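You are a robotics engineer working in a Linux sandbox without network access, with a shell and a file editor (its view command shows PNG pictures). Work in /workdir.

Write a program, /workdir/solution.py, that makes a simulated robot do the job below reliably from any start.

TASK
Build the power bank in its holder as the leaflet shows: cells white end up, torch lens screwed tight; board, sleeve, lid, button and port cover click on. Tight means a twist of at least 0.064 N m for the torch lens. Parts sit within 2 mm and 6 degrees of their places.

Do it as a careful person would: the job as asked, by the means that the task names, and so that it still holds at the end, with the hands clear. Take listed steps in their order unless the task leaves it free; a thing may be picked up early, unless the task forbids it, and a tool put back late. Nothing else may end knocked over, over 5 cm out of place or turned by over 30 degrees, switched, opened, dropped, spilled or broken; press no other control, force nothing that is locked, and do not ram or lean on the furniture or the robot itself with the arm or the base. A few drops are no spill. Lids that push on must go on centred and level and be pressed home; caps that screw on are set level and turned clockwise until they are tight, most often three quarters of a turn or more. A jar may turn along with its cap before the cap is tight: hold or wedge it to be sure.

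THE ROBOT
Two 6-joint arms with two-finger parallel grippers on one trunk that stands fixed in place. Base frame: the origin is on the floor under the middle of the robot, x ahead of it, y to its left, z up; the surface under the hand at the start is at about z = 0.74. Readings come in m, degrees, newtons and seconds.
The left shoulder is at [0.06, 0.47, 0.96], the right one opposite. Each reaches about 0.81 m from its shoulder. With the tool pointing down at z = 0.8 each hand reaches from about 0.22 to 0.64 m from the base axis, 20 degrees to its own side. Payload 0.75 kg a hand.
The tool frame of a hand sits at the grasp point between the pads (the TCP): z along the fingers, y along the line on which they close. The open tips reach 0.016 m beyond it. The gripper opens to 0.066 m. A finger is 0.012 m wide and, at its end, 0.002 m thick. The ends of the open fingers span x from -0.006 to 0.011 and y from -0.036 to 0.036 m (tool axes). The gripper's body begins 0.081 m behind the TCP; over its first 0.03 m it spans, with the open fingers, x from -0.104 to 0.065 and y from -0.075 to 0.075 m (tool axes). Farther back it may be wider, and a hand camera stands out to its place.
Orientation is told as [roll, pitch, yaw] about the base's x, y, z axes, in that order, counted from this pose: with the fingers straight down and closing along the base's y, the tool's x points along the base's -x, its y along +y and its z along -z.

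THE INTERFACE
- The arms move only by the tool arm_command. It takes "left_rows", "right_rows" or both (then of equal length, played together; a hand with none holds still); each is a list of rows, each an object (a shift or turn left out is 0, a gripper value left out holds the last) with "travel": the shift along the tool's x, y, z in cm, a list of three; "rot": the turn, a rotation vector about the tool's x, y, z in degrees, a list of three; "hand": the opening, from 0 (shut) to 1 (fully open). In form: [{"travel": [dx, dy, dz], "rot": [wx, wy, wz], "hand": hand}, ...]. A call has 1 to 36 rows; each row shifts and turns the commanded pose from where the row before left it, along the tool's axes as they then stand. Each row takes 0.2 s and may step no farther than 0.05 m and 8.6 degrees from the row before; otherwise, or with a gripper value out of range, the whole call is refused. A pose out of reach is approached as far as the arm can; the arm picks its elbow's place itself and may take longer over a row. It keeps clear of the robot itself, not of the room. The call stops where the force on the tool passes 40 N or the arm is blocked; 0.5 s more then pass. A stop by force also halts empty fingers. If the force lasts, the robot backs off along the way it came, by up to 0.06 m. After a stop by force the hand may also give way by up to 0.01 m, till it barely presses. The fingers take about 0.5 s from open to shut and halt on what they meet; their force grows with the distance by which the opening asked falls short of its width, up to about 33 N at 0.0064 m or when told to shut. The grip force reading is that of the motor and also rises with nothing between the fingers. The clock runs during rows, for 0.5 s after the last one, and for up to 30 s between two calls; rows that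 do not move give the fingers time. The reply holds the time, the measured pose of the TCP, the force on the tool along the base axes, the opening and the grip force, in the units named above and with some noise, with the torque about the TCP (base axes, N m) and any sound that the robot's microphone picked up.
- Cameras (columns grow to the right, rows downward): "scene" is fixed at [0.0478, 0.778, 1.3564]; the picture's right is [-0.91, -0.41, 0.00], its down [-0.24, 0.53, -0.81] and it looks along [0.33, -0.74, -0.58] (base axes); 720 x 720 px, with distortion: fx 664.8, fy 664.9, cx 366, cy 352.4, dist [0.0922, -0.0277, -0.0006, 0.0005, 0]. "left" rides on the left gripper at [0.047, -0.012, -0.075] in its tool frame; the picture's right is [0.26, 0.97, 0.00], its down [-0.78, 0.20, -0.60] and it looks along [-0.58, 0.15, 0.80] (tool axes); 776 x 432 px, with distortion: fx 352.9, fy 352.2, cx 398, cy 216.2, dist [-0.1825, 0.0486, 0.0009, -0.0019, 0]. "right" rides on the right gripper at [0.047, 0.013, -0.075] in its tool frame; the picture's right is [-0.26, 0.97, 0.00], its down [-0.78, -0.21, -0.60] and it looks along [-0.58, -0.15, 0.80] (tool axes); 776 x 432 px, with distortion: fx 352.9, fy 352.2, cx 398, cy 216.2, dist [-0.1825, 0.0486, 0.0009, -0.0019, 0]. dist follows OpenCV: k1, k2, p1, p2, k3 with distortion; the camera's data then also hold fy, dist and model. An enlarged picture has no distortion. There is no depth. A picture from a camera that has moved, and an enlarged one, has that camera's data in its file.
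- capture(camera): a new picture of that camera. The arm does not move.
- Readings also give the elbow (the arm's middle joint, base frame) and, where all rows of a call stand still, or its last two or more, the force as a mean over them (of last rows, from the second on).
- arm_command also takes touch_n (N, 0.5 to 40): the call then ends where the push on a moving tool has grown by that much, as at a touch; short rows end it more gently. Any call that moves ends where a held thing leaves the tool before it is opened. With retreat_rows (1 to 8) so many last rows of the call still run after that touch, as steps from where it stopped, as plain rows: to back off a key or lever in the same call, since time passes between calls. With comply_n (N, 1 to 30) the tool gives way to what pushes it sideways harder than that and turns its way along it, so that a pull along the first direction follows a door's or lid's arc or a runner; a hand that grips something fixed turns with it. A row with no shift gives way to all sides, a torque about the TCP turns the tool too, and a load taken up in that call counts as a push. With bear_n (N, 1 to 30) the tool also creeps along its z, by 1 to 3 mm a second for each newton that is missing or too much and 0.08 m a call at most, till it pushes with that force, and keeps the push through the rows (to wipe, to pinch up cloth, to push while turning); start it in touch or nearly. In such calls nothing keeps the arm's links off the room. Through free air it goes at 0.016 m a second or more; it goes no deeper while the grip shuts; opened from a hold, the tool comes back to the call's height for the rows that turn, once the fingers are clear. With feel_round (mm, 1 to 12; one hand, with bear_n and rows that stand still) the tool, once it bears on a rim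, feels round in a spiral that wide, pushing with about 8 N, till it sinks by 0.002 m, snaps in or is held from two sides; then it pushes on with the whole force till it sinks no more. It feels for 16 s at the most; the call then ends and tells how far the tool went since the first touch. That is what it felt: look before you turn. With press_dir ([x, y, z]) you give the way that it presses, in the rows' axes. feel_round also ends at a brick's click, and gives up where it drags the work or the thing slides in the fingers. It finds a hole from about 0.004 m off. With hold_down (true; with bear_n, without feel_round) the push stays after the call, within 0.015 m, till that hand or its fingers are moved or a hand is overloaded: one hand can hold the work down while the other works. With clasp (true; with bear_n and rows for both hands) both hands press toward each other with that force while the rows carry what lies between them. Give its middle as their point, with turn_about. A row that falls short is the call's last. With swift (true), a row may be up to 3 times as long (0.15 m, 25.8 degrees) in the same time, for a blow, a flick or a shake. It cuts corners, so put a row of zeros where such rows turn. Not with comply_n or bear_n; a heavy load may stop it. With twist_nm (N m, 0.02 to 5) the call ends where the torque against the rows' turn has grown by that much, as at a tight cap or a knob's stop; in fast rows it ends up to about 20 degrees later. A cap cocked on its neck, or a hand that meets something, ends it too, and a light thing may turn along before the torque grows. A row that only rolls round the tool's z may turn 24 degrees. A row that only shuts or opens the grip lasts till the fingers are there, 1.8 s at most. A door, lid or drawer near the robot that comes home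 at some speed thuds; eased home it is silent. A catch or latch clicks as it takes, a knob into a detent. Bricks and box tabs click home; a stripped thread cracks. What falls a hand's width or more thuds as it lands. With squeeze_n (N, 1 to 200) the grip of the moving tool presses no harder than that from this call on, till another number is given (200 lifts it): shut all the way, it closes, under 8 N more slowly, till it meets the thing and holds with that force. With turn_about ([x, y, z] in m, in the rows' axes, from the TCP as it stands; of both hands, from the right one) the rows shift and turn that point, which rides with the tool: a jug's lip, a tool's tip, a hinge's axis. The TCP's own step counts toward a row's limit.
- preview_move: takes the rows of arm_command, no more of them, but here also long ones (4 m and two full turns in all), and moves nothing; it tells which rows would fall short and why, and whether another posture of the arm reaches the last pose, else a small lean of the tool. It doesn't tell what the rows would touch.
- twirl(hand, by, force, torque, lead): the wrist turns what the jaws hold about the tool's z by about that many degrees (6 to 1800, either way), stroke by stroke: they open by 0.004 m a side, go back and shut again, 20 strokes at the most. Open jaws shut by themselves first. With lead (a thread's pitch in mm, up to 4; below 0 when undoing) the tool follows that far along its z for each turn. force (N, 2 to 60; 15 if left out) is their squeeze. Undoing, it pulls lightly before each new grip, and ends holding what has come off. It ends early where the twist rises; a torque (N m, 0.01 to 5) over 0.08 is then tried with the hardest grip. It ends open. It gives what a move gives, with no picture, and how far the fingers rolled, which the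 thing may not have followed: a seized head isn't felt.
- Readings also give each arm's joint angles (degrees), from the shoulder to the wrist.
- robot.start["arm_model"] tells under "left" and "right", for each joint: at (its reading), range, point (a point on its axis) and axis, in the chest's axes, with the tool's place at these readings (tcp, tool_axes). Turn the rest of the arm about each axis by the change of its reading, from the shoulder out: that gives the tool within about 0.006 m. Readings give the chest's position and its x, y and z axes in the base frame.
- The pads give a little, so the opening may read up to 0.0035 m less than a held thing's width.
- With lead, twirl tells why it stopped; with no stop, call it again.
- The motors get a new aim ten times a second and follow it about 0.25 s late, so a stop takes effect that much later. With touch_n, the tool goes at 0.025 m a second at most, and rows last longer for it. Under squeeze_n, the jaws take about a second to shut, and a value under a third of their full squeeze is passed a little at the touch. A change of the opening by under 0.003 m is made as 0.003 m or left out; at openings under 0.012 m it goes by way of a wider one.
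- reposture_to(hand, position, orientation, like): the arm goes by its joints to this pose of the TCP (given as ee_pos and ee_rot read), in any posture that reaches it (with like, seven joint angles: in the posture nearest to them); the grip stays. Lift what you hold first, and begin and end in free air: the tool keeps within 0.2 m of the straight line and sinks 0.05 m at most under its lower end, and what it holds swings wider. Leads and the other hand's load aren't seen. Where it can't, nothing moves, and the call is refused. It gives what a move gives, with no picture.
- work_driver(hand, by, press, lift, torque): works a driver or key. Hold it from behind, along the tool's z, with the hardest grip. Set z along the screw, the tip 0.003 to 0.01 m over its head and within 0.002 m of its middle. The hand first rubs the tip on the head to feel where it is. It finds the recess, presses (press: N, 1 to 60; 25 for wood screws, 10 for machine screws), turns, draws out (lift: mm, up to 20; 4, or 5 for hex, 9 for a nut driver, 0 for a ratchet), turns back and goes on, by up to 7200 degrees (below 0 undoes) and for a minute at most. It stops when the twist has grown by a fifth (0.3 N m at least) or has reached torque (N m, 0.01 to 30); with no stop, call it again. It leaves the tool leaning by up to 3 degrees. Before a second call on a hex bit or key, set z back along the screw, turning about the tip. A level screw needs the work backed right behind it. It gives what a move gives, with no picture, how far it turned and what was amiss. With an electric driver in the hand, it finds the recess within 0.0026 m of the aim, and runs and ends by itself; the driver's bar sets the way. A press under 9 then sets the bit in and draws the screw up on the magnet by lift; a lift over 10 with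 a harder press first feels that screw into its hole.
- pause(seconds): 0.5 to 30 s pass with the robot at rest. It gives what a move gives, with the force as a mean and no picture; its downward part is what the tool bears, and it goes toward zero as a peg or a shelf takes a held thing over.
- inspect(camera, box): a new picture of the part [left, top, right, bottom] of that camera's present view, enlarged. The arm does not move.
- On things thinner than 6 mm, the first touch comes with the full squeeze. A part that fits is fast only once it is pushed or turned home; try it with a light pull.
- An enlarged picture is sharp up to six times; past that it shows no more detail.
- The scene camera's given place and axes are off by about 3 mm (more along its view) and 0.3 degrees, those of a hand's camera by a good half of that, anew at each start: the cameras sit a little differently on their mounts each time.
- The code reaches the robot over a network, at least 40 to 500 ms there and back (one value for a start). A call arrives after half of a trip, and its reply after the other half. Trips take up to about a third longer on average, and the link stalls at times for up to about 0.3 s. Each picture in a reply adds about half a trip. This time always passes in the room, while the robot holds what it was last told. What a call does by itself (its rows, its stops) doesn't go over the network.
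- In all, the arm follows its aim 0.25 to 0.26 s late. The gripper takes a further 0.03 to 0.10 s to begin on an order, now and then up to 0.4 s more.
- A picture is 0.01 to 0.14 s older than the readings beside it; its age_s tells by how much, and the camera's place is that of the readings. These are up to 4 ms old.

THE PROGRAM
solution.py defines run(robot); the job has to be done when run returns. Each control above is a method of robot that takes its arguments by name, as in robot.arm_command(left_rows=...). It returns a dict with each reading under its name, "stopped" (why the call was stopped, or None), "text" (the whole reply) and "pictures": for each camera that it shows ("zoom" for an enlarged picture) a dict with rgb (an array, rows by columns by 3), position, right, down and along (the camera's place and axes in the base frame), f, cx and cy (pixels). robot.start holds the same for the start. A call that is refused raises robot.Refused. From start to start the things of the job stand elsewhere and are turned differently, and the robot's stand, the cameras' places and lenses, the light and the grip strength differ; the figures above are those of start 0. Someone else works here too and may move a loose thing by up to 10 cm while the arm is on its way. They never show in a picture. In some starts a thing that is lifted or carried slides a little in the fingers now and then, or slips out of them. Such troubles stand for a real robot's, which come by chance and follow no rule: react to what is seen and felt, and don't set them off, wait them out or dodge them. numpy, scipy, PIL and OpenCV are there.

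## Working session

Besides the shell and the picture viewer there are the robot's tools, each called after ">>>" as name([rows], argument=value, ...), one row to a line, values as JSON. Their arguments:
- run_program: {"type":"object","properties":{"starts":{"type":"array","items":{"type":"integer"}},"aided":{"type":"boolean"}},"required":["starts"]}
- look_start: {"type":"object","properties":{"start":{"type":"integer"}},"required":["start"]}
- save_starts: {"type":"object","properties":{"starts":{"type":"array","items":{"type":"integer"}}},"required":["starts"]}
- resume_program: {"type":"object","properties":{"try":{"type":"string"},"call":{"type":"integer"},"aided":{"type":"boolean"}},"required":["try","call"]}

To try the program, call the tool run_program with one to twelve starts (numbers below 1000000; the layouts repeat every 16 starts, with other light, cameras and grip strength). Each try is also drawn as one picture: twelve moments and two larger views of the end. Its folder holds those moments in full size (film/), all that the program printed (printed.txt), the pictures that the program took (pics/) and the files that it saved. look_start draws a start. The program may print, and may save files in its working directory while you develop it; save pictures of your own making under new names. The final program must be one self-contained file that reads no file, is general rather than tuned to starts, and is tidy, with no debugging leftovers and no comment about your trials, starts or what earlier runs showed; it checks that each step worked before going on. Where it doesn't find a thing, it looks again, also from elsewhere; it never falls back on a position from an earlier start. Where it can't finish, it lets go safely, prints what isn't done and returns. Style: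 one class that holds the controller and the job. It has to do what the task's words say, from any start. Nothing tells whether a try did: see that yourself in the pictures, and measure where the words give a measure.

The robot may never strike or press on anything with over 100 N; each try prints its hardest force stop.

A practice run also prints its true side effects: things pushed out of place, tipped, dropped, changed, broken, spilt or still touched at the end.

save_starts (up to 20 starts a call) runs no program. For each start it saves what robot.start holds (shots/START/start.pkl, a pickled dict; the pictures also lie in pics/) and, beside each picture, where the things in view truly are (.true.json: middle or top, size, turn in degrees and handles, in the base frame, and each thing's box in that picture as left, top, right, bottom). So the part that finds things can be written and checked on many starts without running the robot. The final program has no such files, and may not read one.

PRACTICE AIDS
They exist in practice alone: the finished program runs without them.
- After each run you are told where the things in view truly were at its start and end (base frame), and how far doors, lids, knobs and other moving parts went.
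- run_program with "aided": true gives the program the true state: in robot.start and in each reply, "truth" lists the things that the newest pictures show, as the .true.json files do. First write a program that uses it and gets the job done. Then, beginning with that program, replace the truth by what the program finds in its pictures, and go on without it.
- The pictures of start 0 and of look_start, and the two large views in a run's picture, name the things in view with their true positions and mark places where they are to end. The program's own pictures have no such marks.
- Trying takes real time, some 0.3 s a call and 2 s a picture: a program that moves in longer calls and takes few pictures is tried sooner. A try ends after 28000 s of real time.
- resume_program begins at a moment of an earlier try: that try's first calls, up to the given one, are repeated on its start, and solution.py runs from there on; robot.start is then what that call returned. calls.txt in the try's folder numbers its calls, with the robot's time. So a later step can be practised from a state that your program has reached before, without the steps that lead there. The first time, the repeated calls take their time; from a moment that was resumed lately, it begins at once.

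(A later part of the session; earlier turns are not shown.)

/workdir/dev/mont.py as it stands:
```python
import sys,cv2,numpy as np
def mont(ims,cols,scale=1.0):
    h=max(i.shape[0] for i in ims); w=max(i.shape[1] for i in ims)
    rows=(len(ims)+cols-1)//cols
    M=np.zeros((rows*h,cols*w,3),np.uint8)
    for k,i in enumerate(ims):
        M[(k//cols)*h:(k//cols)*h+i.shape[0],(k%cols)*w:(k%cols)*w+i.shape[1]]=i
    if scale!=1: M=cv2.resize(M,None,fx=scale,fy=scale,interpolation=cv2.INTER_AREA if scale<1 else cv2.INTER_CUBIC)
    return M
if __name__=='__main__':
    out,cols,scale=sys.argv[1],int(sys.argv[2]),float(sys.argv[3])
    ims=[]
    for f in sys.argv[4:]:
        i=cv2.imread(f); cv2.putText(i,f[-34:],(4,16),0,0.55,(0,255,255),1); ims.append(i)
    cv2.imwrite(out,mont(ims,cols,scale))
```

View /workdir/dev/v/a.png

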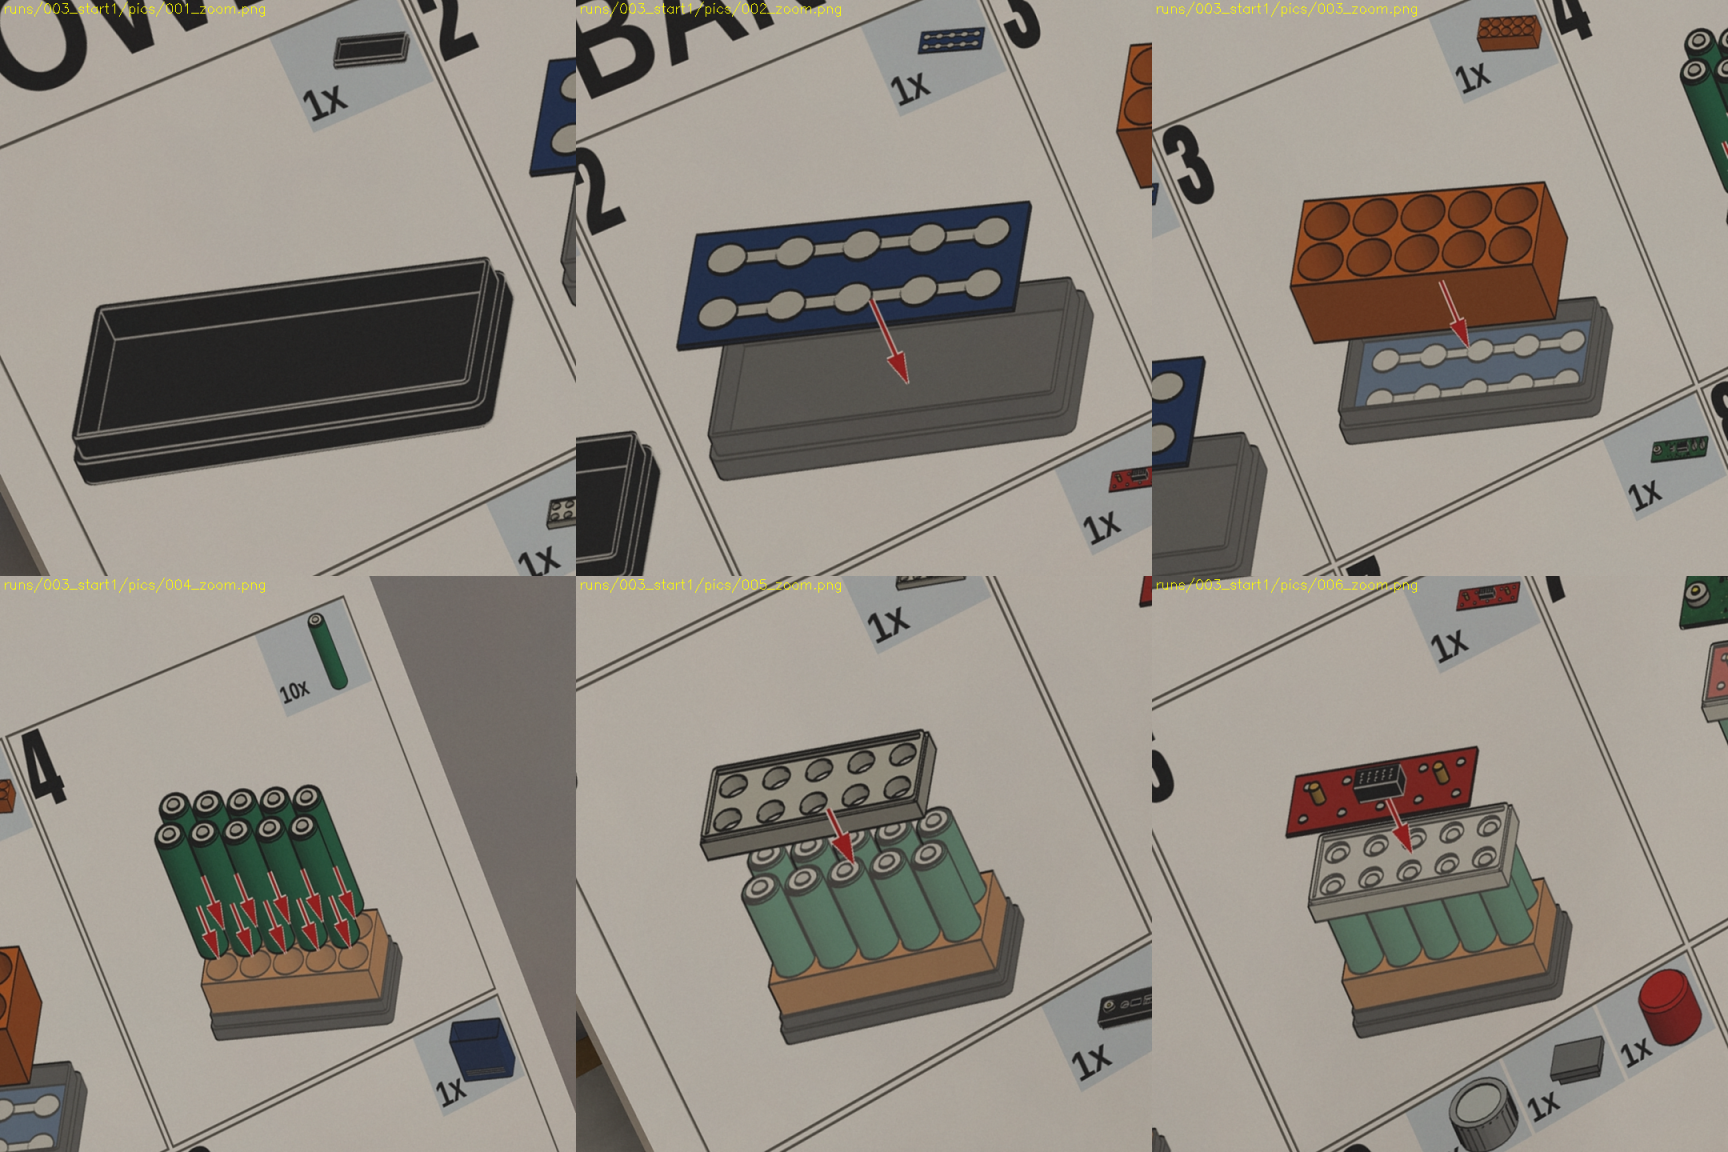

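View /workdir/dev/v/b.png

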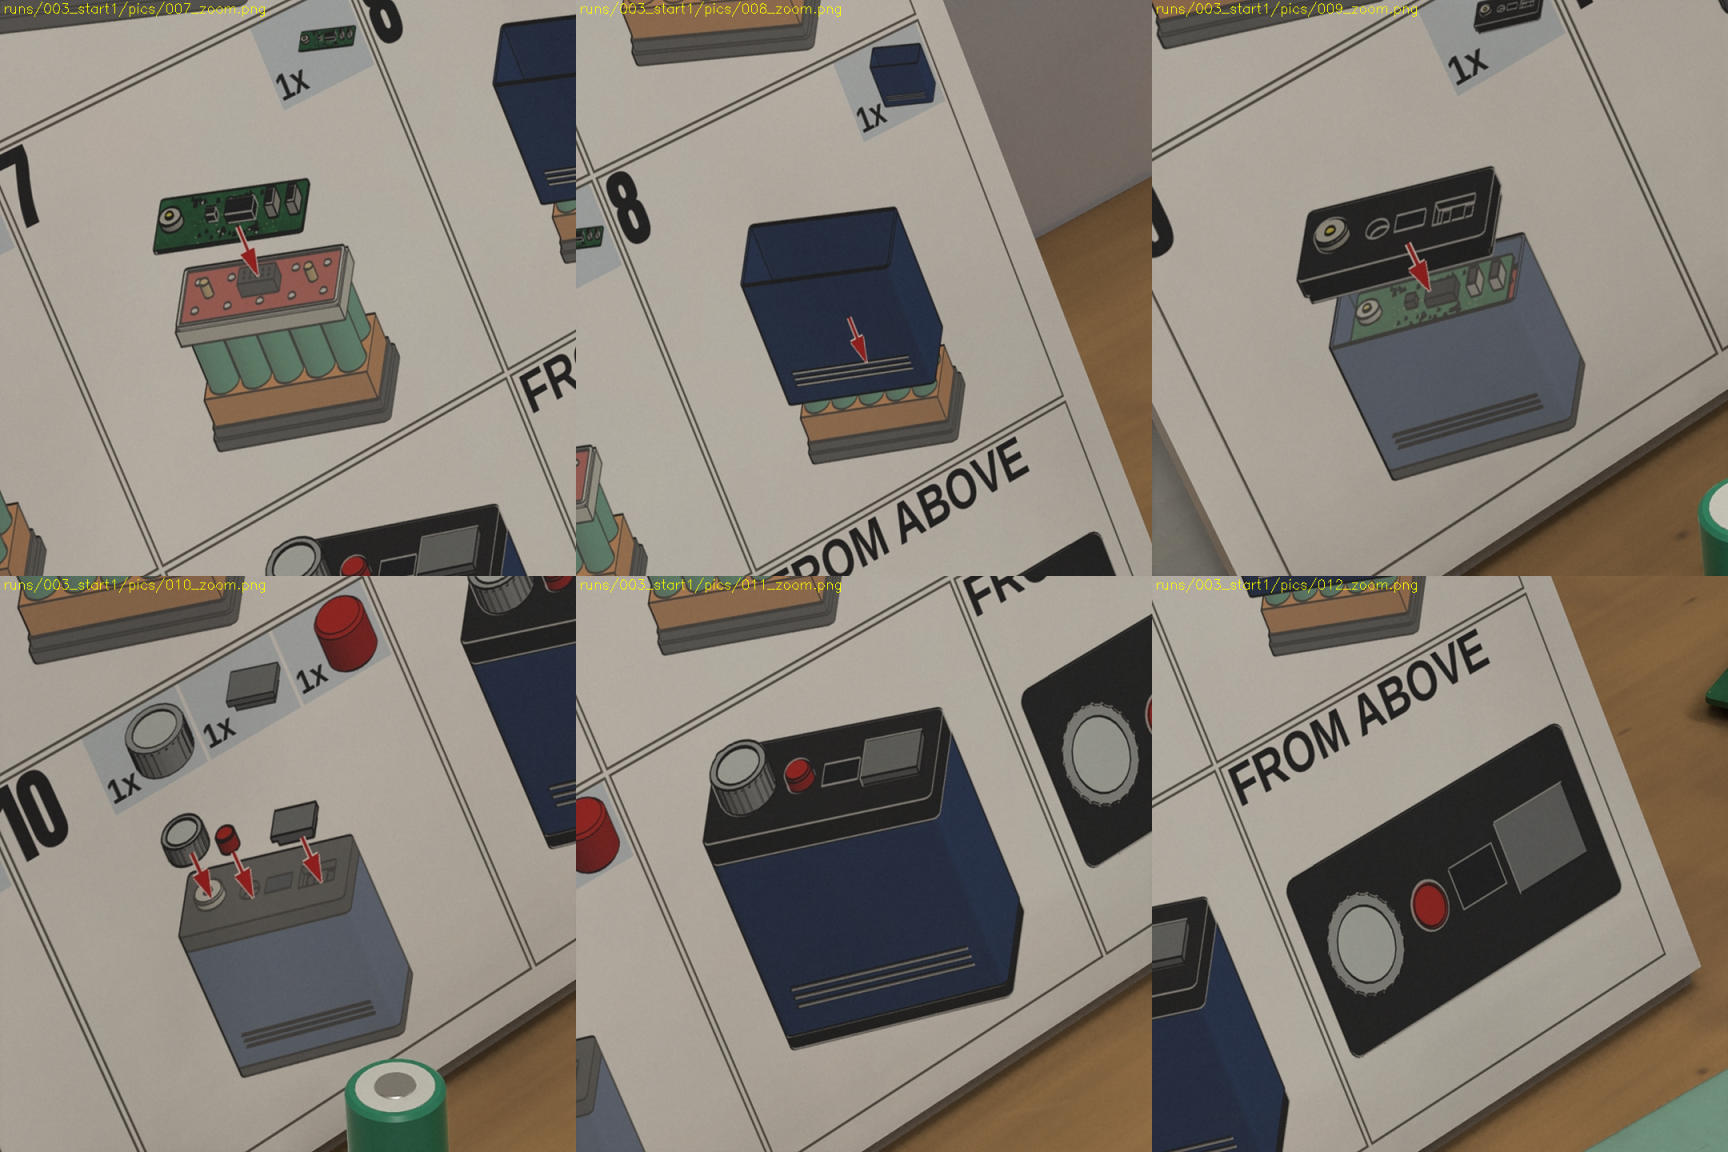

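View /workdir/dev/v/c.png

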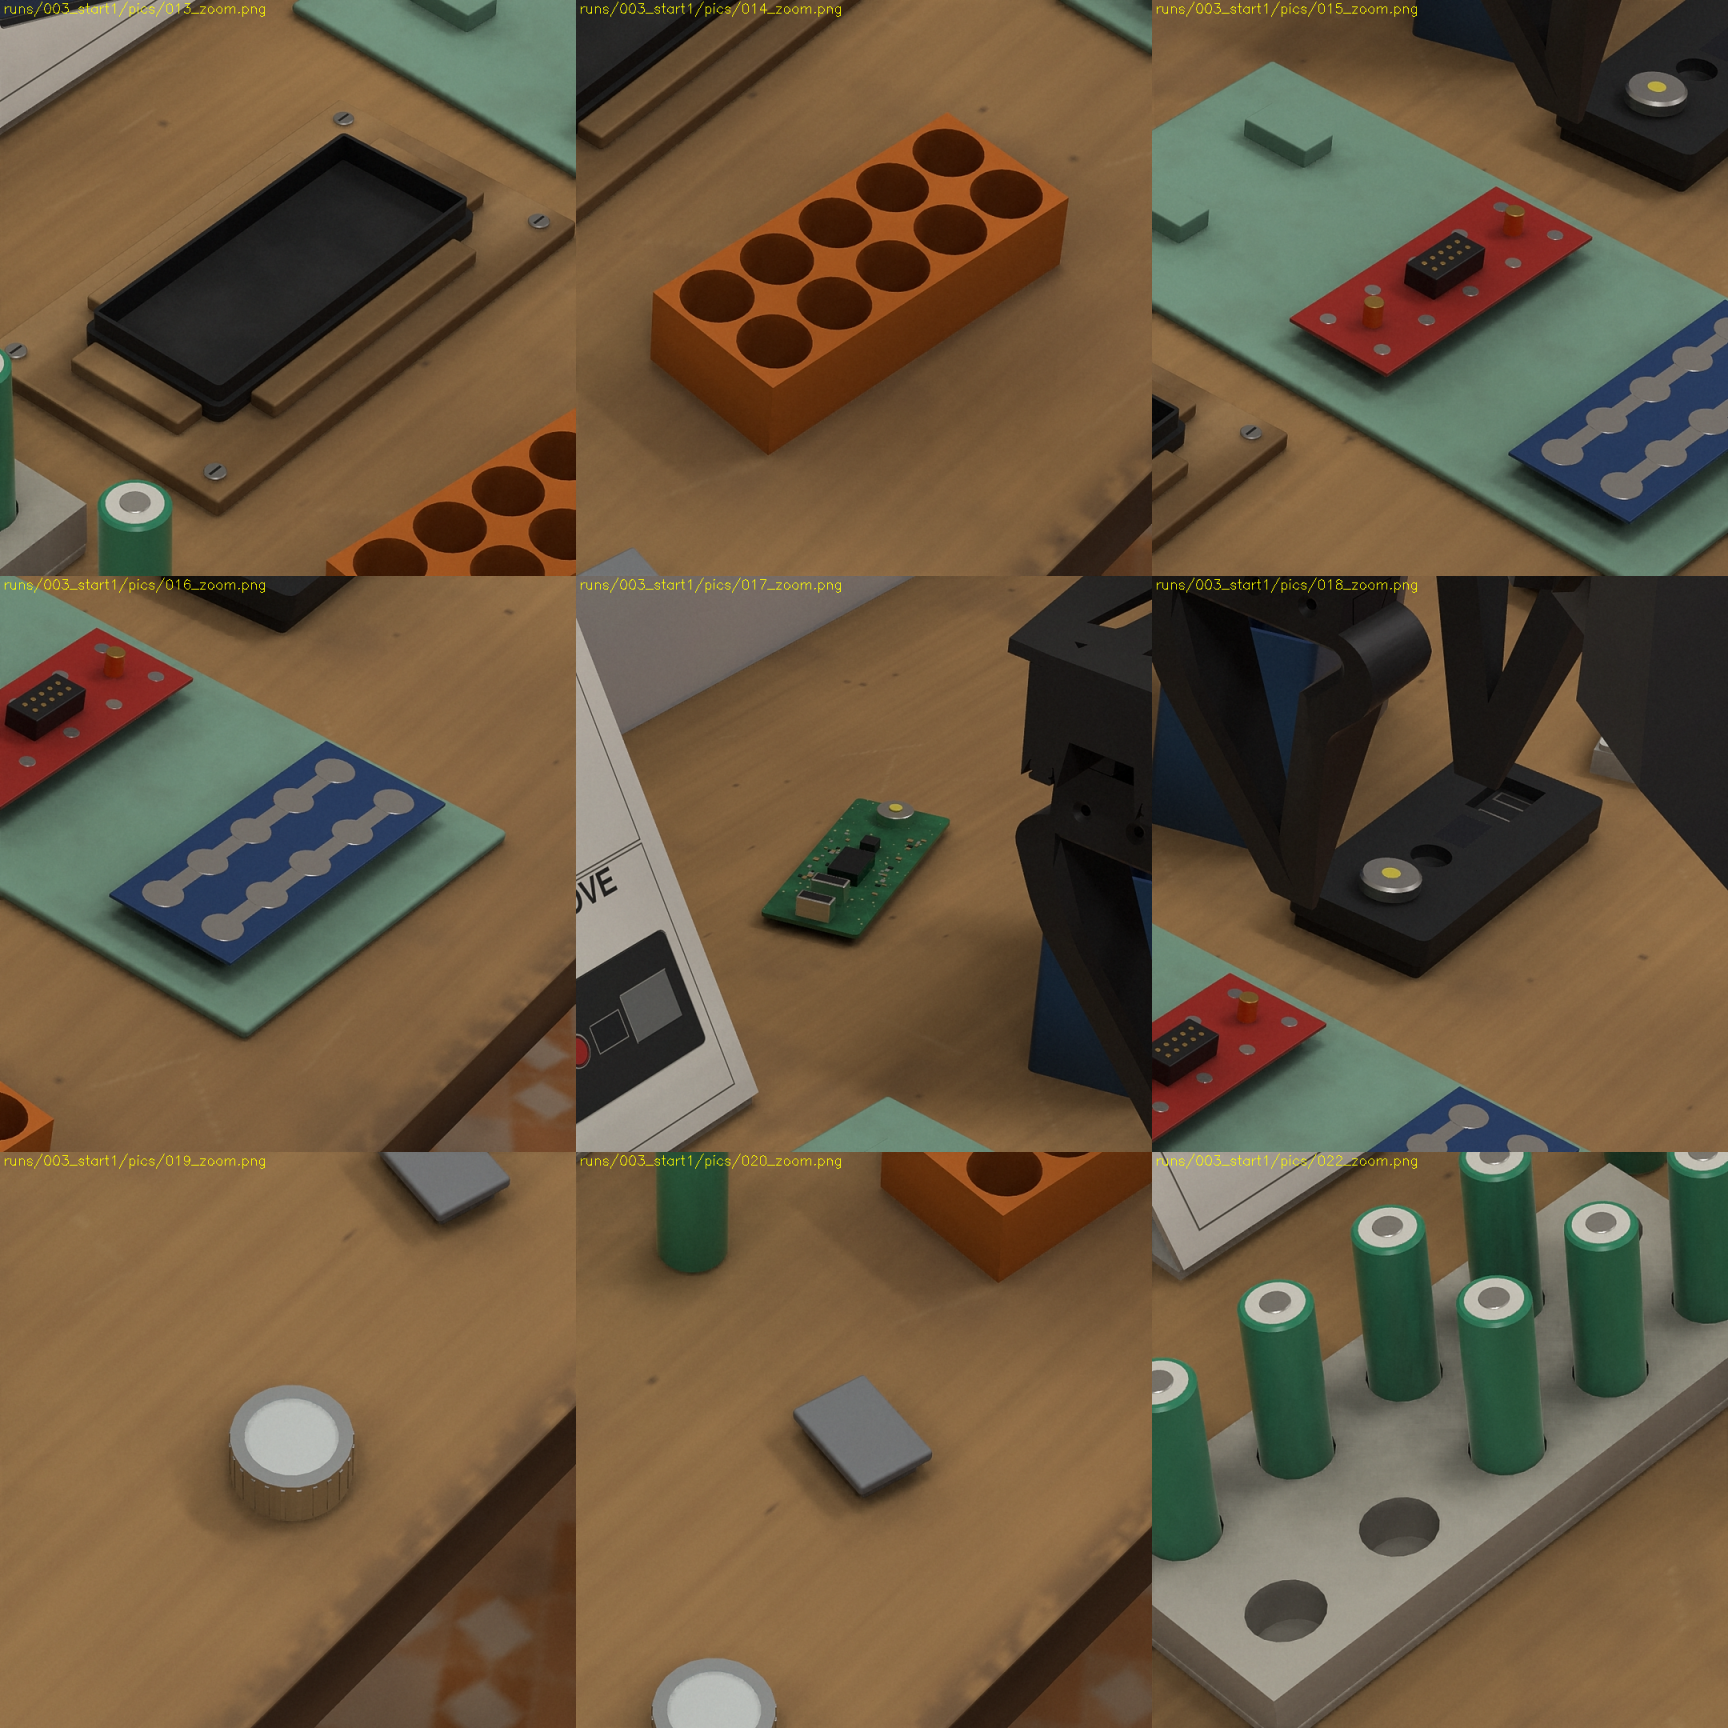

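```bash
cd /workdir; python3 - <<'E'
import json,pickle,numpy as np
names={}
for s in range(16):
    th={}
    for c in ('scene','left','right'):
        for t in json.load(open(f'shots/{s}/pics/000_{c}.true.json'))['things']:
            th[(t['name'],tuple(t['centre']))]=t
    d=pickle.load(open(f'shots/{s}/start.pkl','rb'))
    p=d['pictures']
    print('==',s,'scene',p['scene']['position'],p['scene']['f'],'L',d['left_ee_pos'],p['left']['f'],p['left']['rgb'].shape,'R',d['right_ee_pos'],p['right']['f'],d['chest position'],d['arm_model']['left']['point'][1],d['arm_model']['right']['point'][1])
    cells=[]
    for k,t in th.items():
        names[t['name']]=t['size']
        if t['name']=='round cell': cells.append((t['centre'][0],t['centre'][1],t['foot_top_z'][0])+((t['tilt'],) if t['tilt'] else ()))
        else: print('   ',t['name'],t['centre'],t['yaw'],t['tilt'] or '',{k:v for k,v in t.items() if k not in('name','centre','yaw','tilt','size','box','foot_top_z')} or '',end=';')
    print('\n    loose',[c for c in cells if c[2]<0.742],'rack',len([c for c in cells if c[2]>0.742]), np.mean([c for c in cells if c[2]>0.742],0).round(3))
print(names)
E
```

```text
== 0 scene [0.0478 0.778  1.3564] 664.8 L [0.322, 0.1442, 1.031] 352.9 (432, 776, 3) R [0.3349, -0.1071, 0.9522] 352.9 [-0.0, 0.0001, 0.9602] [0.06, 0.47, 0.0] [0.06, -0.47, 0.0]
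    blue contact plate [0.34, -0.058, 0.752] -89.0  ;    deep cell frame [0.35, 0.19, 0.752] -177.0  ;    shallow cell frame [0.323, -0.335, 0.746] -71.0  ;    red contact plate [0.428, -0.056, 0.756] -89.0  ;    charger board [0.516, -0.054, 0.754] -89.0  ;    power bank sleeve [0.536, -0.285, 0.781] 13.0  ;
    loose [(0.55, 0.151, 0.74), (0.347, 0.423, 0.74), (0.356, 0.298, 0.74), (0.378, 0.129, 0.74)] rack 6 [0.524 0.35  0.744]
== 1 scene [0.0309 0.7114 1.402 ] 933.2 L [0.3268, 0.134, 1.018] 352.9 (432, 776, 3) R [0.3217, -0.1452, 1.065] 352.9 [-0.0, 0.0001, 0.96] [0.06, 0.47, 0.0] [0.06, -0.47, 0.0]
    blue contact plate [0.401, -0.06, 0.752] -94.0  ;    deep cell frame [0.407, 0.142, 0.752] -98.0  ;    shallow cell frame [0.442, -0.353, 0.746] 15.0  ;    red contact plate [0.489, -0.066, 0.756] -94.0  ;    charger board [0.709, -0.255, 0.747] 106.0  ;    power bank sleeve [0.576, -0.25, 0.781] -75.0  ;
    loose [(0.588, 0.192, 0.74), (0.419, 0.412, 0.74), (0.458, 0.241, 0.74)] rack 7 [0.541 0.3   0.744]
== 2 scene [-0.0884 -0.6827  1.9206] 962.0 L [0.3571, 0.2156, 1.0413] 352.9 (432, 776, 3) R [0.3267, -0.1316, 1.011] 352.9 [0.0001, 0.0, 0.96] [0.06, 0.47, 0.0] [0.06, -0.47, 0.0]
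    blue contact plate [0.3, -0.075, 0.752] -90.0  ;    deep cell frame [0.345, 0.075, 0.752] -75.0  ;    shallow cell frame [0.337, -0.236, 0.746] 96.0  ;    red contact plate [0.388, -0.075, 0.756] -90.0  ;    charger board [0.486, -0.133, 0.752] -62.0 6 ;    power bank sleeve [0.552, -0.269, 0.781] -87.0  ;
    loose [(0.499, 0.211, 0.74), (0.278, 0.304, 0.74), (0.359, 0.185, 0.74)] rack 7 [0.428 0.327 0.744]
== 3 scene [0.1441 0.7039 1.4248] 790.6 L [0.3758, 0.1802, 0.9798] 352.9 (432, 776, 3) R [0.3253, -0.1365, 1.045] 352.9 [-0.0001, -0.0001, 0.9599] [0.06, 0.47, 0.0] [0.06, -0.47, 0.0]
    blue contact plate [0.335, -0.127, 0.752] -83.0  ;    deep cell frame [0.363, 0.258, 0.752] -174.0  ;    shallow cell frame [0.348, -0.319, 0.746] 114.0  ;    red contact plate [0.422, -0.116, 0.756] -83.0  ;    charger board [0.486, -0.129, 0.752] 109.0 8 ;    power bank sleeve [0.628, -0.261, 0.781] -90.0  ;
    loose [(0.485, 0.394, 0.74), (0.543, 0.14, 0.74), (0.396, 0.066, 0.74)] rack 7 [0.485 0.265 0.744]
== 4 scene [-0.1222 -0.5067  2.0216] 888.0 L [0.3587, 0.676, 1.0475] 352.9 (432, 776, 3) R [0.3434, -0.2376, 1.0489] 352.9 [-0.0001, -0.0001, 0.9601] [0.06, 0.47, 0.0] [0.06, -0.47, 0.0]
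    blue contact plate [0.377, -0.16, 0.752] -89.0  ;    deep cell frame [0.424, -0.013, 0.752] 133.0  ;    shallow cell frame [0.408, -0.366, 0.746] 68.0  ;    red contact plate [0.465, -0.159, 0.756] -89.0  ;    charger board [0.711, -0.322, 0.747] 72.0  ;    power bank sleeve [0.574, -0.345, 0.781] -95.0  ;
    loose [(0.599, 0.055, 0.74), (0.393, 0.201, 0.74), (0.363, 0.247, 0.74), (0.469, 0.124, 0.74)] rack 6 [0.566 0.197 0.744]
== 5 scene [0.1499 0.6425 1.5147] 706.9 L [0.3512, 0.2258, 1.0644] 352.9 (432, 776, 3) R [0.3438, -0.0758, 1.0049] 352.9 [-0.0, -0.0001, 0.9601] [0.06, 0.47, 0.0] [0.06, -0.47, 0.0]
    blue contact plate [0.38, -0.025, 0.752] -93.0  ;    deep cell frame [0.435, 0.125, 0.752] -90.0  ;    shallow cell frame [0.408, -0.186, 0.746] -120.0  ;    red contact plate [0.468, -0.03, 0.756] -93.0  ;    charger board [0.59, 0.11, 0.747] 84.0 4 ;    power bank sleeve [0.679, -0.2, 0.781] -161.0  ;
    loose [(0.611, 0.321, 0.74), (0.601, 0.208, 0.74), (0.464, 0.314, 0.74), (0.36, 0.28, 0.74), (0.442, 0.229, 0.74)] rack 5 [0.546 0.363 0.744]
== 6 scene [-0.215   0.9231  2.1972] 962.0 L [0.325, 0.139, 1.0481] 352.9 (432, 776, 3) R [0.3269, -0.1327, 1.0461] 352.9 [0.0, 0.0, 0.9601] [0.06, 0.47, 0.0] [0.06, -0.47, 0.0]
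    blue contact plate [0.358, -0.076, 0.752] -86.0  ;    deep cell frame [0.37, 0.14, 0.752] 28.0  ;    shallow cell frame [0.372, -0.229, 0.746] 18.0  ;    red contact plate [0.445, -0.07, 0.756] -86.0  ;    charger board [0.533, -0.064, 0.754] -86.0  ;    power bank sleeve [0.622, -0.255, 0.781] 105.0  ;
    loose [(0.558, 0.23, 0.74), (0.546, 0.173, 0.74), (0.485, 0.427, 0.74), (0.321, 0.256, 0.74), (0.345, 0.061, 0.74)] rack 5 [0.482 0.314 0.744]
== 7 scene [-0.057  0.95   2.005] 911.4 L [0.417, 0.7663, 0.9866] 352.9 (432, 776, 3) R [0.3212, -0.1464, 1.0113] 352.9 [0.0001, -0.0, 0.96] [0.06, 0.47, 0.0] [0.06, -0.47, 0.0]
    blue contact plate [0.456, -0.14, 0.752] -90.0  ;    deep cell frame [0.469, 0.1, 0.752] -29.0  ;    shallow cell frame [0.452, -0.376, 0.746] 133.0  ;    red contact plate [0.544, -0.14, 0.756] -90.0  ;    charger board [0.632, -0.14, 0.754] -90.0  ;    power bank sleeve [0.579, -0.298, 0.781] 176.0  ;
    loose [(0.659, 0.185, 0.74), (0.493, 0.254, 0.74)] rack 8 [0.588 0.255 0.744]
== 8 scene [-0.1215 -0.6773  1.9102] 899.7 L [0.3446, 0.0711, 0.9852] 352.9 (432, 776, 3) R [0.3426, -0.2389, 1.0266] 352.9 [0.0001, 0.0, 0.9602] [0.06, 0.47, 0.0] [0.06, -0.47, 0.0]
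    blue contact plate [0.34, -0.206, 0.752] -90.0  ;    deep cell frame [0.386, -0.053, 0.752] -120.0  ;    shallow cell frame [0.329, -0.371, 0.746] 61.0  ;    red contact plate [0.428, -0.207, 0.756] -90.0  ;    charger board [0.516, -0.207, 0.754] -90.0  ;    power bank sleeve [0.619, -0.44, 0.781] 61.0  ;
    loose [(0.572, 0.223, 0.74), (0.547, 0.092, 0.74), (0.304, 0.239, 0.74), (0.404, 0.164, 0.74)] rack 6 [0.453 0.11  0.744]
== 9 scene [0.1799 0.6558 1.5487] 767.6 L [0.269, 0.1051, 1.0724] 352.9 (432, 776, 3) R [0.3756, -0.1804, 1.0097] 352.9 [0.0001, 0.0002, 0.9599] [0.06, 0.47, 0.0] [0.06, -0.47, 0.0]
    blue contact plate [0.35, -0.075, 0.752] -90.0  ;    deep cell frame [0.299, 0.122, 0.752] -91.0  ;    shallow cell frame [0.42, -0.243, 0.746] 161.0  ;    red contact plate [0.438, -0.075, 0.756] -90.0  ;    charger board [0.556, -0.192, 0.747] 20.0  ;    power bank sleeve [0.64, -0.272, 0.781] -178.0  ;
    loose [(0.55, 0.268, 0.74), (0.557, 0.089, 0.74), (0.327, 0.446, 0.74), (0.384, 0.224, 0.74), (0.375, 0.103, 0.74)] rack 5 [0.485 0.32  0.744]
== 10 scene [-0.4148  1.4541  2.2607] 962.0 L [0.3626, 0.2071, 1.0324] 352.9 (432, 776, 3) R [0.3316, -0.1193, 1.0285] 352.9 [-0.0, 0.0002, 0.9599] [0.06, 0.47, 0.0] [0.06, -0.47, 0.0]
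    blue contact plate [0.455, -0.047, 0.752] -89.0  ;    deep cell frame [0.473, 0.113, 0.752] -102.0  ;    shallow cell frame [0.457, -0.241, 0.746] 160.0  ;    red contact plate [0.543, -0.046, 0.756] -89.0  ;    charger board [0.631, -0.045, 0.754] -89.0  ;    power bank sleeve [0.666, -0.252, 0.781] 15.0  ;
    loose [(0.632, 0.205, 0.74), (0.505, 0.386, 0.74), (0.482, 0.241, 0.74), (0.463, 0.198, 0.74)] rack 6 [0.615 0.349 0.744]
== 11 scene [-0.1729 -0.8865  2.1023] 962.0 L [0.3679, 0.1971, 1.03] 352.9 (432, 776, 3) R [0.3222, -0.1431, 1.0117] 352.9 [0.0, -0.0001, 0.9598] [0.06, 0.47, 0.0] [0.06, -0.47, 0.0]
    blue contact plate [0.45, -0.025, 0.752] -90.0  ;    deep cell frame [0.489, 0.168, 0.752] 115.0  ;    shallow cell frame [0.452, -0.274, 0.746] -62.0  ;    red contact plate [0.538, -0.025, 0.756] -90.0  ;    charger board [0.44, -0.149, 0.747] -60.0  ;    power bank sleeve [0.719, -0.163, 0.781] -177.0  ;
    loose [(0.499, 0.491, 0.74), (0.458, 0.315, 0.74)] rack 8 [0.611 0.315 0.744]
== 12 scene [-0.5502  1.4024  2.3443] 962.0 L [0.3258, 0.1356, 0.9987] 352.9 (432, 776, 3) R [0.3188, -0.1504, 1.0362] 352.9 [-0.0002, -0.0, 0.9599] [0.06, 0.47, 0.0] [0.06, -0.47, 0.0]
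    blue contact plate [0.35, -0.075, 0.752] -90.0  ;    deep cell frame [0.363, 0.085, 0.752] 92.0  ;    shallow cell frame [0.35, -0.225, 0.746] 85.0  ;    red contact plate [0.438, -0.075, 0.756] -90.0  ;    charger board [0.526, -0.075, 0.754] -90.0  ;    power bank sleeve [0.636, -0.215, 0.781] 119.0  ;
    loose [(0.558, 0.243, 0.74), (0.554, 0.074, 0.74), (0.377, 0.257, 0.74), (0.369, 0.193, 0.74)] rack 6 [0.488 0.323 0.744]
== 13 scene [-0.3016 -0.4547  1.3665] 630.5 L [0.4161, 0.3479, 0.9943] 352.9 (432, 776, 3) R [0.2797, -0.0683, 0.9522] 352.9 [-0.0003, 0.0001, 0.96] [0.06, 0.47, 0.0] [0.06, -0.47, 0.0]
    blue contact plate [0.278, -0.002, 0.752] -92.0  ;    deep cell frame [0.297, 0.143, 0.752] 23.0  ;    shallow cell frame [0.31, -0.151, 0.746] 158.0  ;    red contact plate [0.366, -0.005, 0.756] -92.0  ;    charger board [0.431, 0.007, 0.752] -98.0 9 ;    power bank sleeve [0.478, -0.246, 0.781] -138.0  ;
    loose [(0.48, 0.477, 0.74), (0.345, 0.284, 0.74), (0.263, 0.381, 0.74), (0.271, 0.321, 0.74), (0.296, 0.257, 0.74)] rack 5 [0.442 0.333 0.744]
== 14 scene [-0.3932 -0.8047  2.1422] 962.0 L [0.3254, 0.138, 1.0294] 352.9 (432, 776, 3) R [0.3274, -0.1317, 0.9884] 352.9 [0.0001, -0.0, 0.96] [0.06, 0.47, 0.0] [0.06, -0.47, 0.0]
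    blue contact plate [0.28, -0.102, 0.752] -91.0  ;    deep cell frame [0.285, 0.243, 0.752] -163.0  ;    shallow cell frame [0.301, -0.257, 0.746] 158.0  ;    red contact plate [0.368, -0.104, 0.756] -91.0  ;    charger board [0.456, -0.106, 0.754] -91.0  ;    power bank sleeve [0.571, -0.291, 0.781] -78.0  ;
    loose [(0.512, 0.205, 0.74), (0.498, 0.003, 0.74), (0.328, 0.357, 0.74), (0.373, 0.242, 0.74), (0.291, 0.104, 0.74)] rack 5 [0.442 0.269 0.744]
== 15 scene [-0.2431 -0.4634  1.4984] 690.0 L [0.333, 0.7089, 1.0601] 352.9 (432, 776, 3) R [0.3175, -0.1543, 1.0702] 352.9 [0.0002, -0.0, 0.9599] [0.06, 0.47, 0.0] [0.06, -0.47, 0.0]
    blue contact plate [0.399, -0.13, 0.752] -91.0  ;    deep cell frame [0.422, 0.188, 0.752] 167.0  ;    shallow cell frame [0.362, -0.275, 0.746] -90.0  ;    red contact plate [0.487, -0.131, 0.756] -91.0  ;    charger board [0.683, -0.339, 0.747] 77.0  ;    power bank sleeve [0.568, -0.309, 0.781] -81.0  ;
    loose [(0.461, 0.324, 0.74), (0.602, 0.141, 0.74), (0.622, 0.375, 0.74), (0.41, 0.045, 0.74)] rack 6 [0.538 0.255 0.744]
{'blue contact plate': [0.106, 0.043, 0.002], 'deep cell frame': [0.107, 0.044, 0.024], 'round cell': [0.018, 0.018, 0.065], 'shallow cell frame': [0.107, 0.044, 0.011], 'red contact plate': [0.1, 0.038, 0.01], 'charger board': [0.096, 0.038, 0.014], 'power bank sleeve': [0.114, 0.051, 0.082]}
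```

>>> look_start(start=1)

```text
t: 0.0
left_ee_pos: [0.3268, 0.134, 1.018]
left_ee_rot: [0.7, 0.5, -0.2]
left_ft_force: [-0.2, 0.3, -0.3]
left_torque: [-0.01, 0.0, -0.03]
left_width: 0.066
left_gripper_force: 0.1
left_joint angles: [51.6, 14.5, 0.0, 79.0, 0.0, 87.4, 51.3]
left_elbow: [0.142, 0.3658, 1.236]
right_ee_pos: [0.3217, -0.1452, 1.065]
right_ee_rot: [-0.8, 0.5, 0.2]
right_ft_force: [-0.1, -0.8, -0.4]
right_torque: [0.0, -0.02, 0.0]
right_width: 0.066
right_gripper_force: 0.1
right_joint angles: [51.2, 12.1, 0.0, 73.3, 0.0, 95.5, 50.9]
right_elbow: [0.136, -0.376, 1.2409]
chest position: [-0.0, 0.0001, 0.96]
chest axes: [[1.0, 0.0, 0.0], [0.0, 1.0, 0.0], [0.0, 0.0, 1.0]]
pictures: runs/004_start1/pics/000_scene.png, runs/004_start1/pics/000_right.png, runs/004_start1/pics/000_left.png
```

View /workdir/runs/004_start1/pics/000_scene.png

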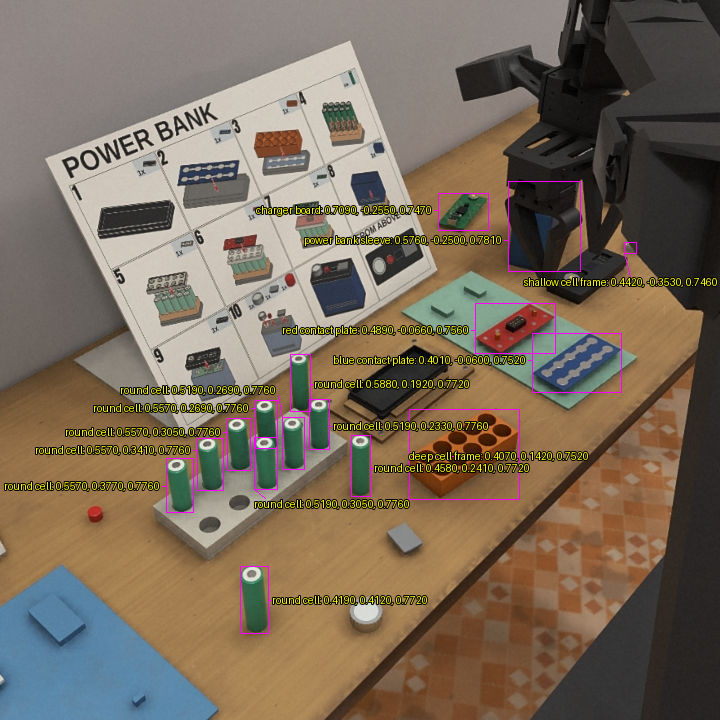

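```bash
cd /workdir; python3 dev/mont.py dev/v/b.png 3 0.85 shots/{7,8,9,10,11,12,13,14,15}/pics/000_scene.png; cat runs/002_start0/calls.txt; head -c 600 runs/002_start0/printed.txt
```

```text
1 0.1 s inspect
2 0.5 s inspect
3 0.8 s inspect
4 1.1 s inspect
5 1.4 s inspect
6 1.7 s inspect
7 2.1 s inspect
8 2.4 s inspect
[{'name': 'blue contact plate', 'centre': [0.34, -0.058, 0.752], 'size': [0.106, 0.043, 0.002], 'yaw': -89.0, 'tilt': 0, 'foot_top_z': [0.751, 0.753]}, {'name': 'deep cell frame', 'centre': [0.35, 0.19, 0.752], 'size': [0.107, 0.044, 0.024], 'yaw': -177.0, 'tilt': 0, 'foot_top_z': [0.74, 0.764]}, {'name': 'round cell', 'centre': [0.535, 0.416, 0.776], 'size': [0.018, 0.018, 0.065], 'yaw': -88.0, 'tilt': 0, 'foot_top_z': [0.744, 0.809]}, {'name': 'round cell', 'centre': [0.536, 0.38, 0.776], 'size': [0.018, 0.018, 0.065], 'yaw': -88.0, 'tilt': 0, 'foot_top_z': [0.744, 0.809]}, {'name': 'round c
```

View /workdir/dev/v/b.png

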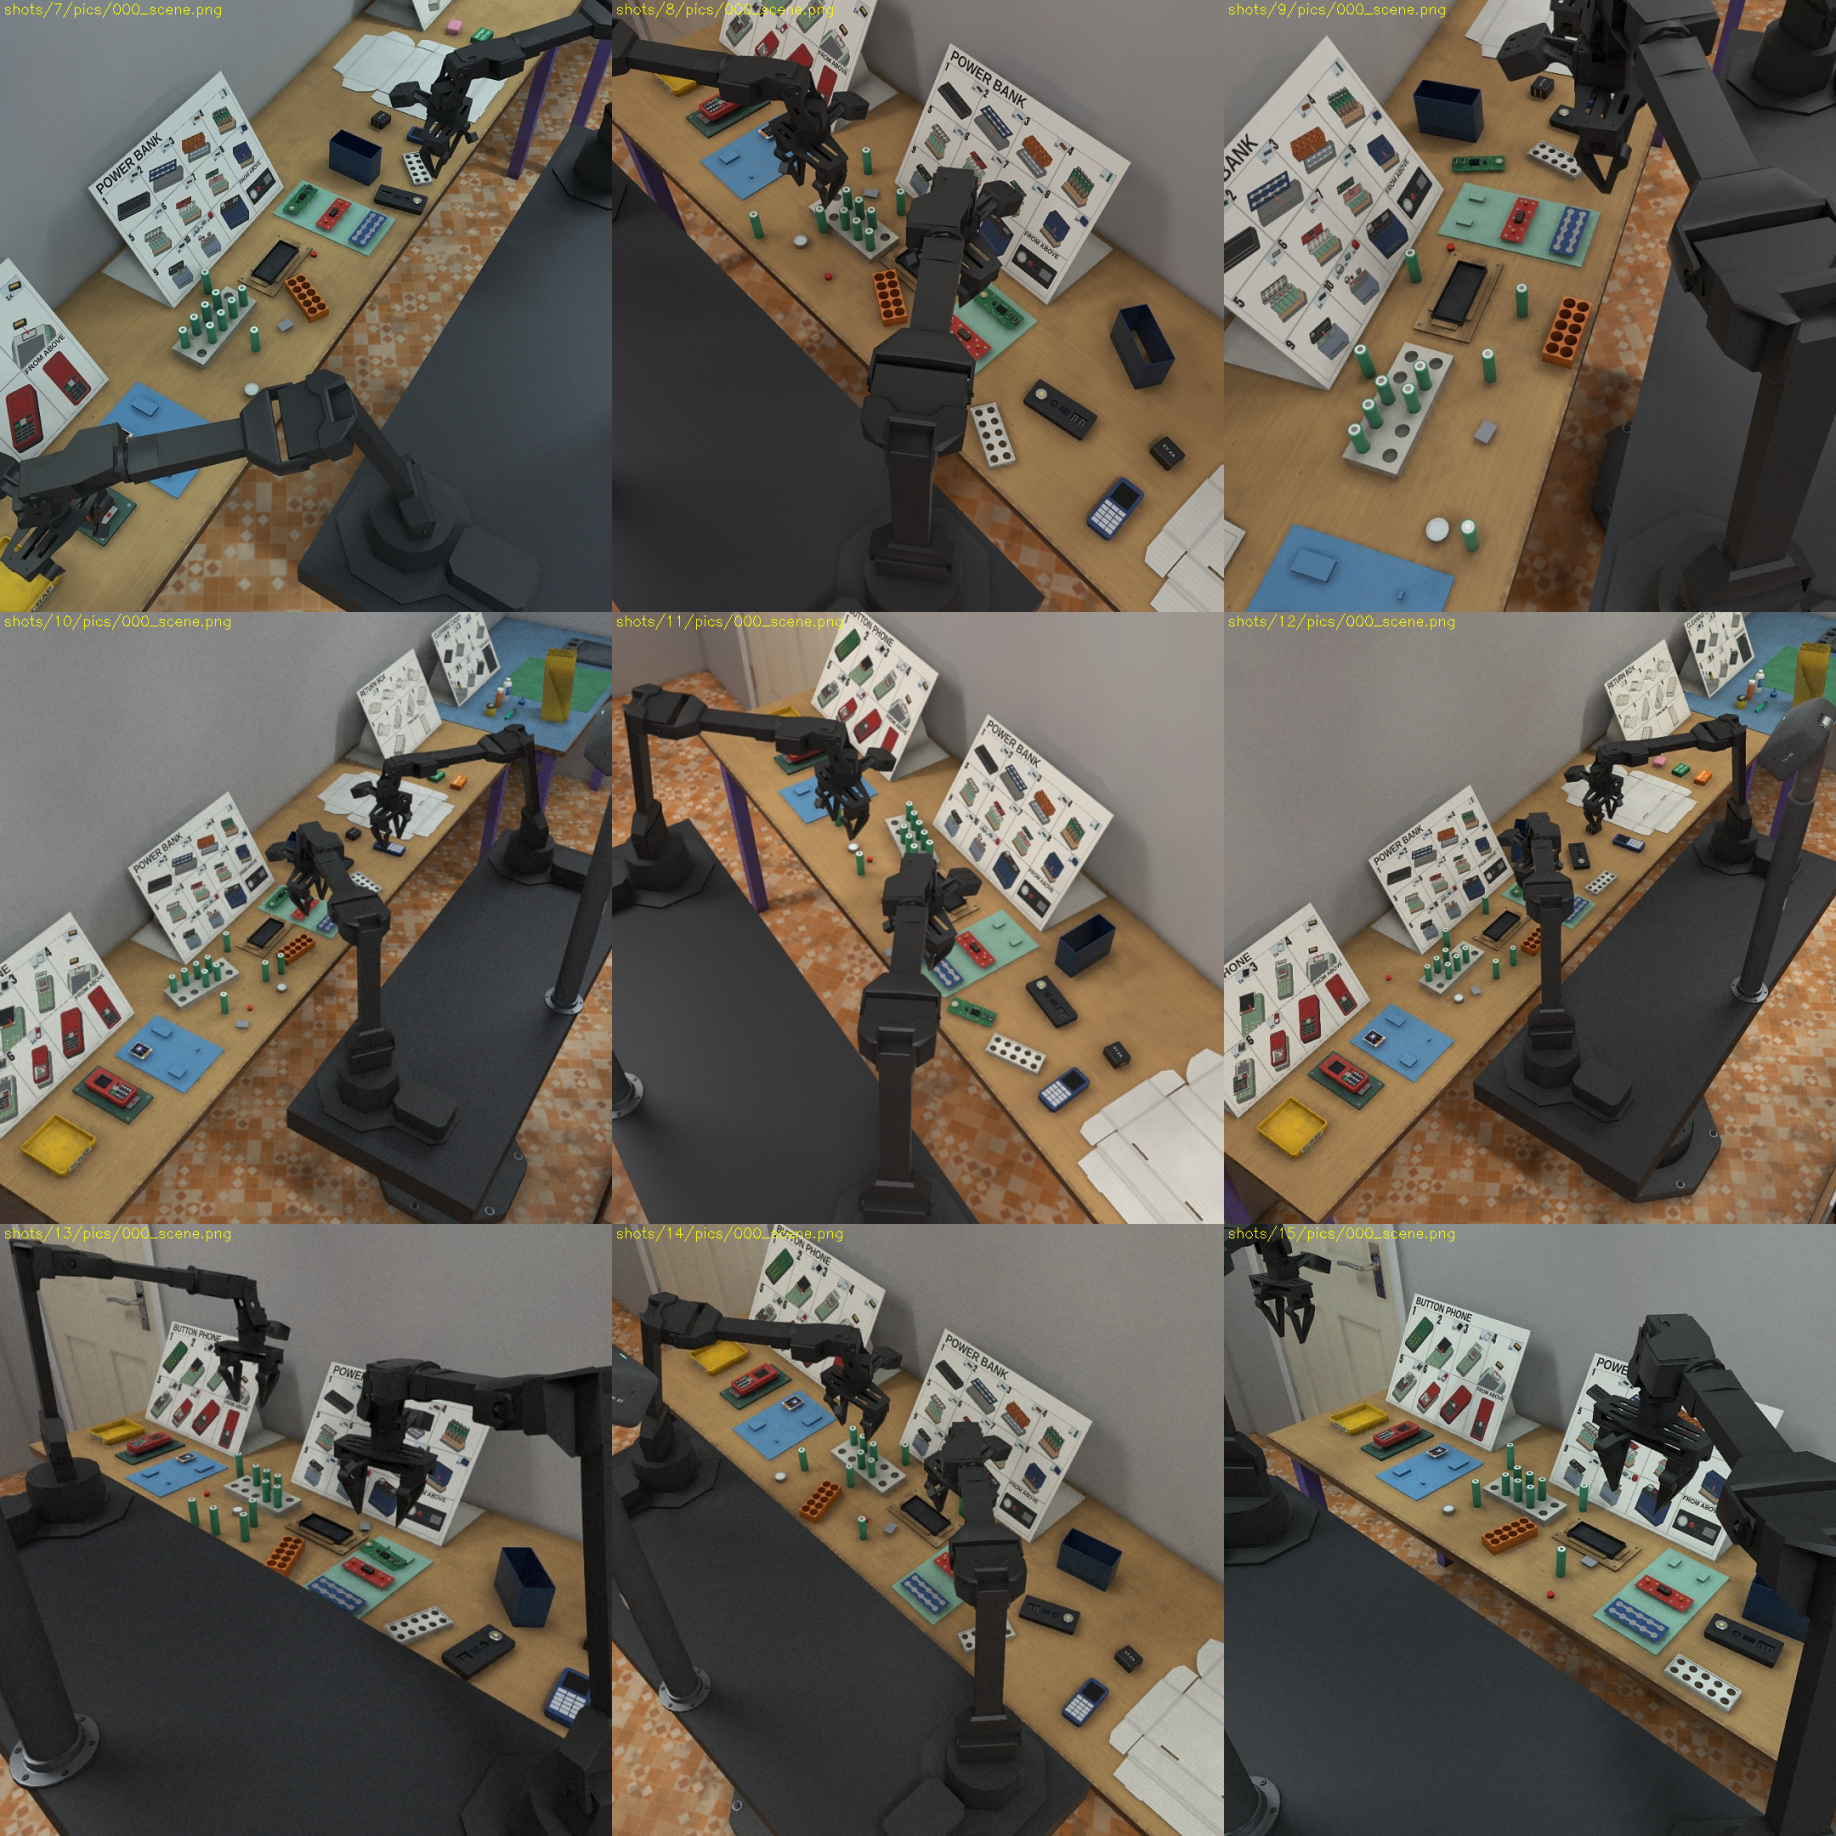

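```bash
cd /workdir; cat > dev/rect.py <<'E'
import pickle,numpy as np,cv2,sys
sys.path.insert(0,'dev')
from mont import mont
def proj(p,P):
    R=np.array([p['right'],p['down'],p['along']]); X=(P-np.array(p['position']))@R.T
    x=X[...,0]/X[...,2]; y=X[...,1]/X[...,2]
    if 'dist' in p:
        k1,k2,p1,p2,k3=p['dist']; r=x*x+y*y; g=1+k1*r+k2*r*r+k3*r**3
        x,y=x*g+2*p1*x*y+p2*(r+2*x*x),y*g+p1*(r+2*y*y)+2*p2*x*y
    return np.stack([p['f']*x+p['cx'],p.get('fy',p['f'])*y+p['cy']],-1)
if __name__=='__main__':
  ims=[]
  for s in range(16):
    p=pickle.load(open(f'shots/{s}/start.pkl','rb'))['pictures']['scene']
    xs=np.arange(0.85,0.15,-0.002); ys=np.arange(0.6,-0.6,-0.002)
    X,Y=np.meshgrid(xs,ys,indexing='ij'); uv=proj(p,np.stack([X,Y,X*0+0.745],-1)).astype(np.float32)
    im=cv2.remap(p['rgb'][...,::-1].copy(),uv[...,0],uv[...,1],1)
    for sy in (0.47,-0.47):
        for r,c in((0.59,(0,255,0)),(0.69,(0,0,255))): cv2.circle(im,(int((0.6-sy)/.002),int((0.85-0.06)/.002)),int(r/.002),c,1)
    for x in (0.3,0.4,0.5,0.6,0.7): cv2.putText(im,str(x),(0,int((0.85-x)/.002)),0,0.4,(255,255,255))
    cv2.putText(im,str(s),(30,20),0,0.7,(0,255,255),2)
    ims.append(im)
  cv2.imwrite('dev/v/a.png',mont(ims[:15],3,1.0))
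E
python3 dev/rect.py
cat > solution.py <<'E'
import numpy as np, time
def run(robot):
    def show(tag,r):
        print(tag,r['t'],r['left_ee_pos'],r['left_ee_rot'],r['left_ft_force'],r['left_joint angles'],r['stopped'],list(r.get('pictures',{})),'real %.2f'%(time.time()-t0[0])); t0[0]=time.time()
    t0=[time.time()]
    show('start',robot.start)
    r=robot.arm_command(left_rows=[{'travel':[0,0,0]}]); show('zero',r); print(r['text']); print(r.keys())
    for k in range(3):
        r=robot.arm_command(left_rows=[{'travel':[0,0,0]}]); show('zero',r)
    r=robot.arm_command(left_rows=[{'travel':[-2,0,2]}]*5); show('fwd10 down10',r)
    r=robot.pause(seconds=1); show('pause',r)
    r=robot.arm_command(left_rows=[{'travel':[0,0,0]}]); show('zero',r)
    for d in ([0.1,0,0],[-0.1,0,0],[0,0.1,0],[0,-0.1,0],[0,0,0.1],[0,0,-0.1]):
        for k in range(8):
            r=robot.arm_command(left_rows=[{'travel':d}]); show(str(d),r)
    r=robot.preview_move(left_rows=[{'travel':[-30,0,0]}]); print(r)
    r=robot.capture(camera='left'); print(r.keys(), r['text'],time.time()-t0[0])
E
```

```text
(no output)
```

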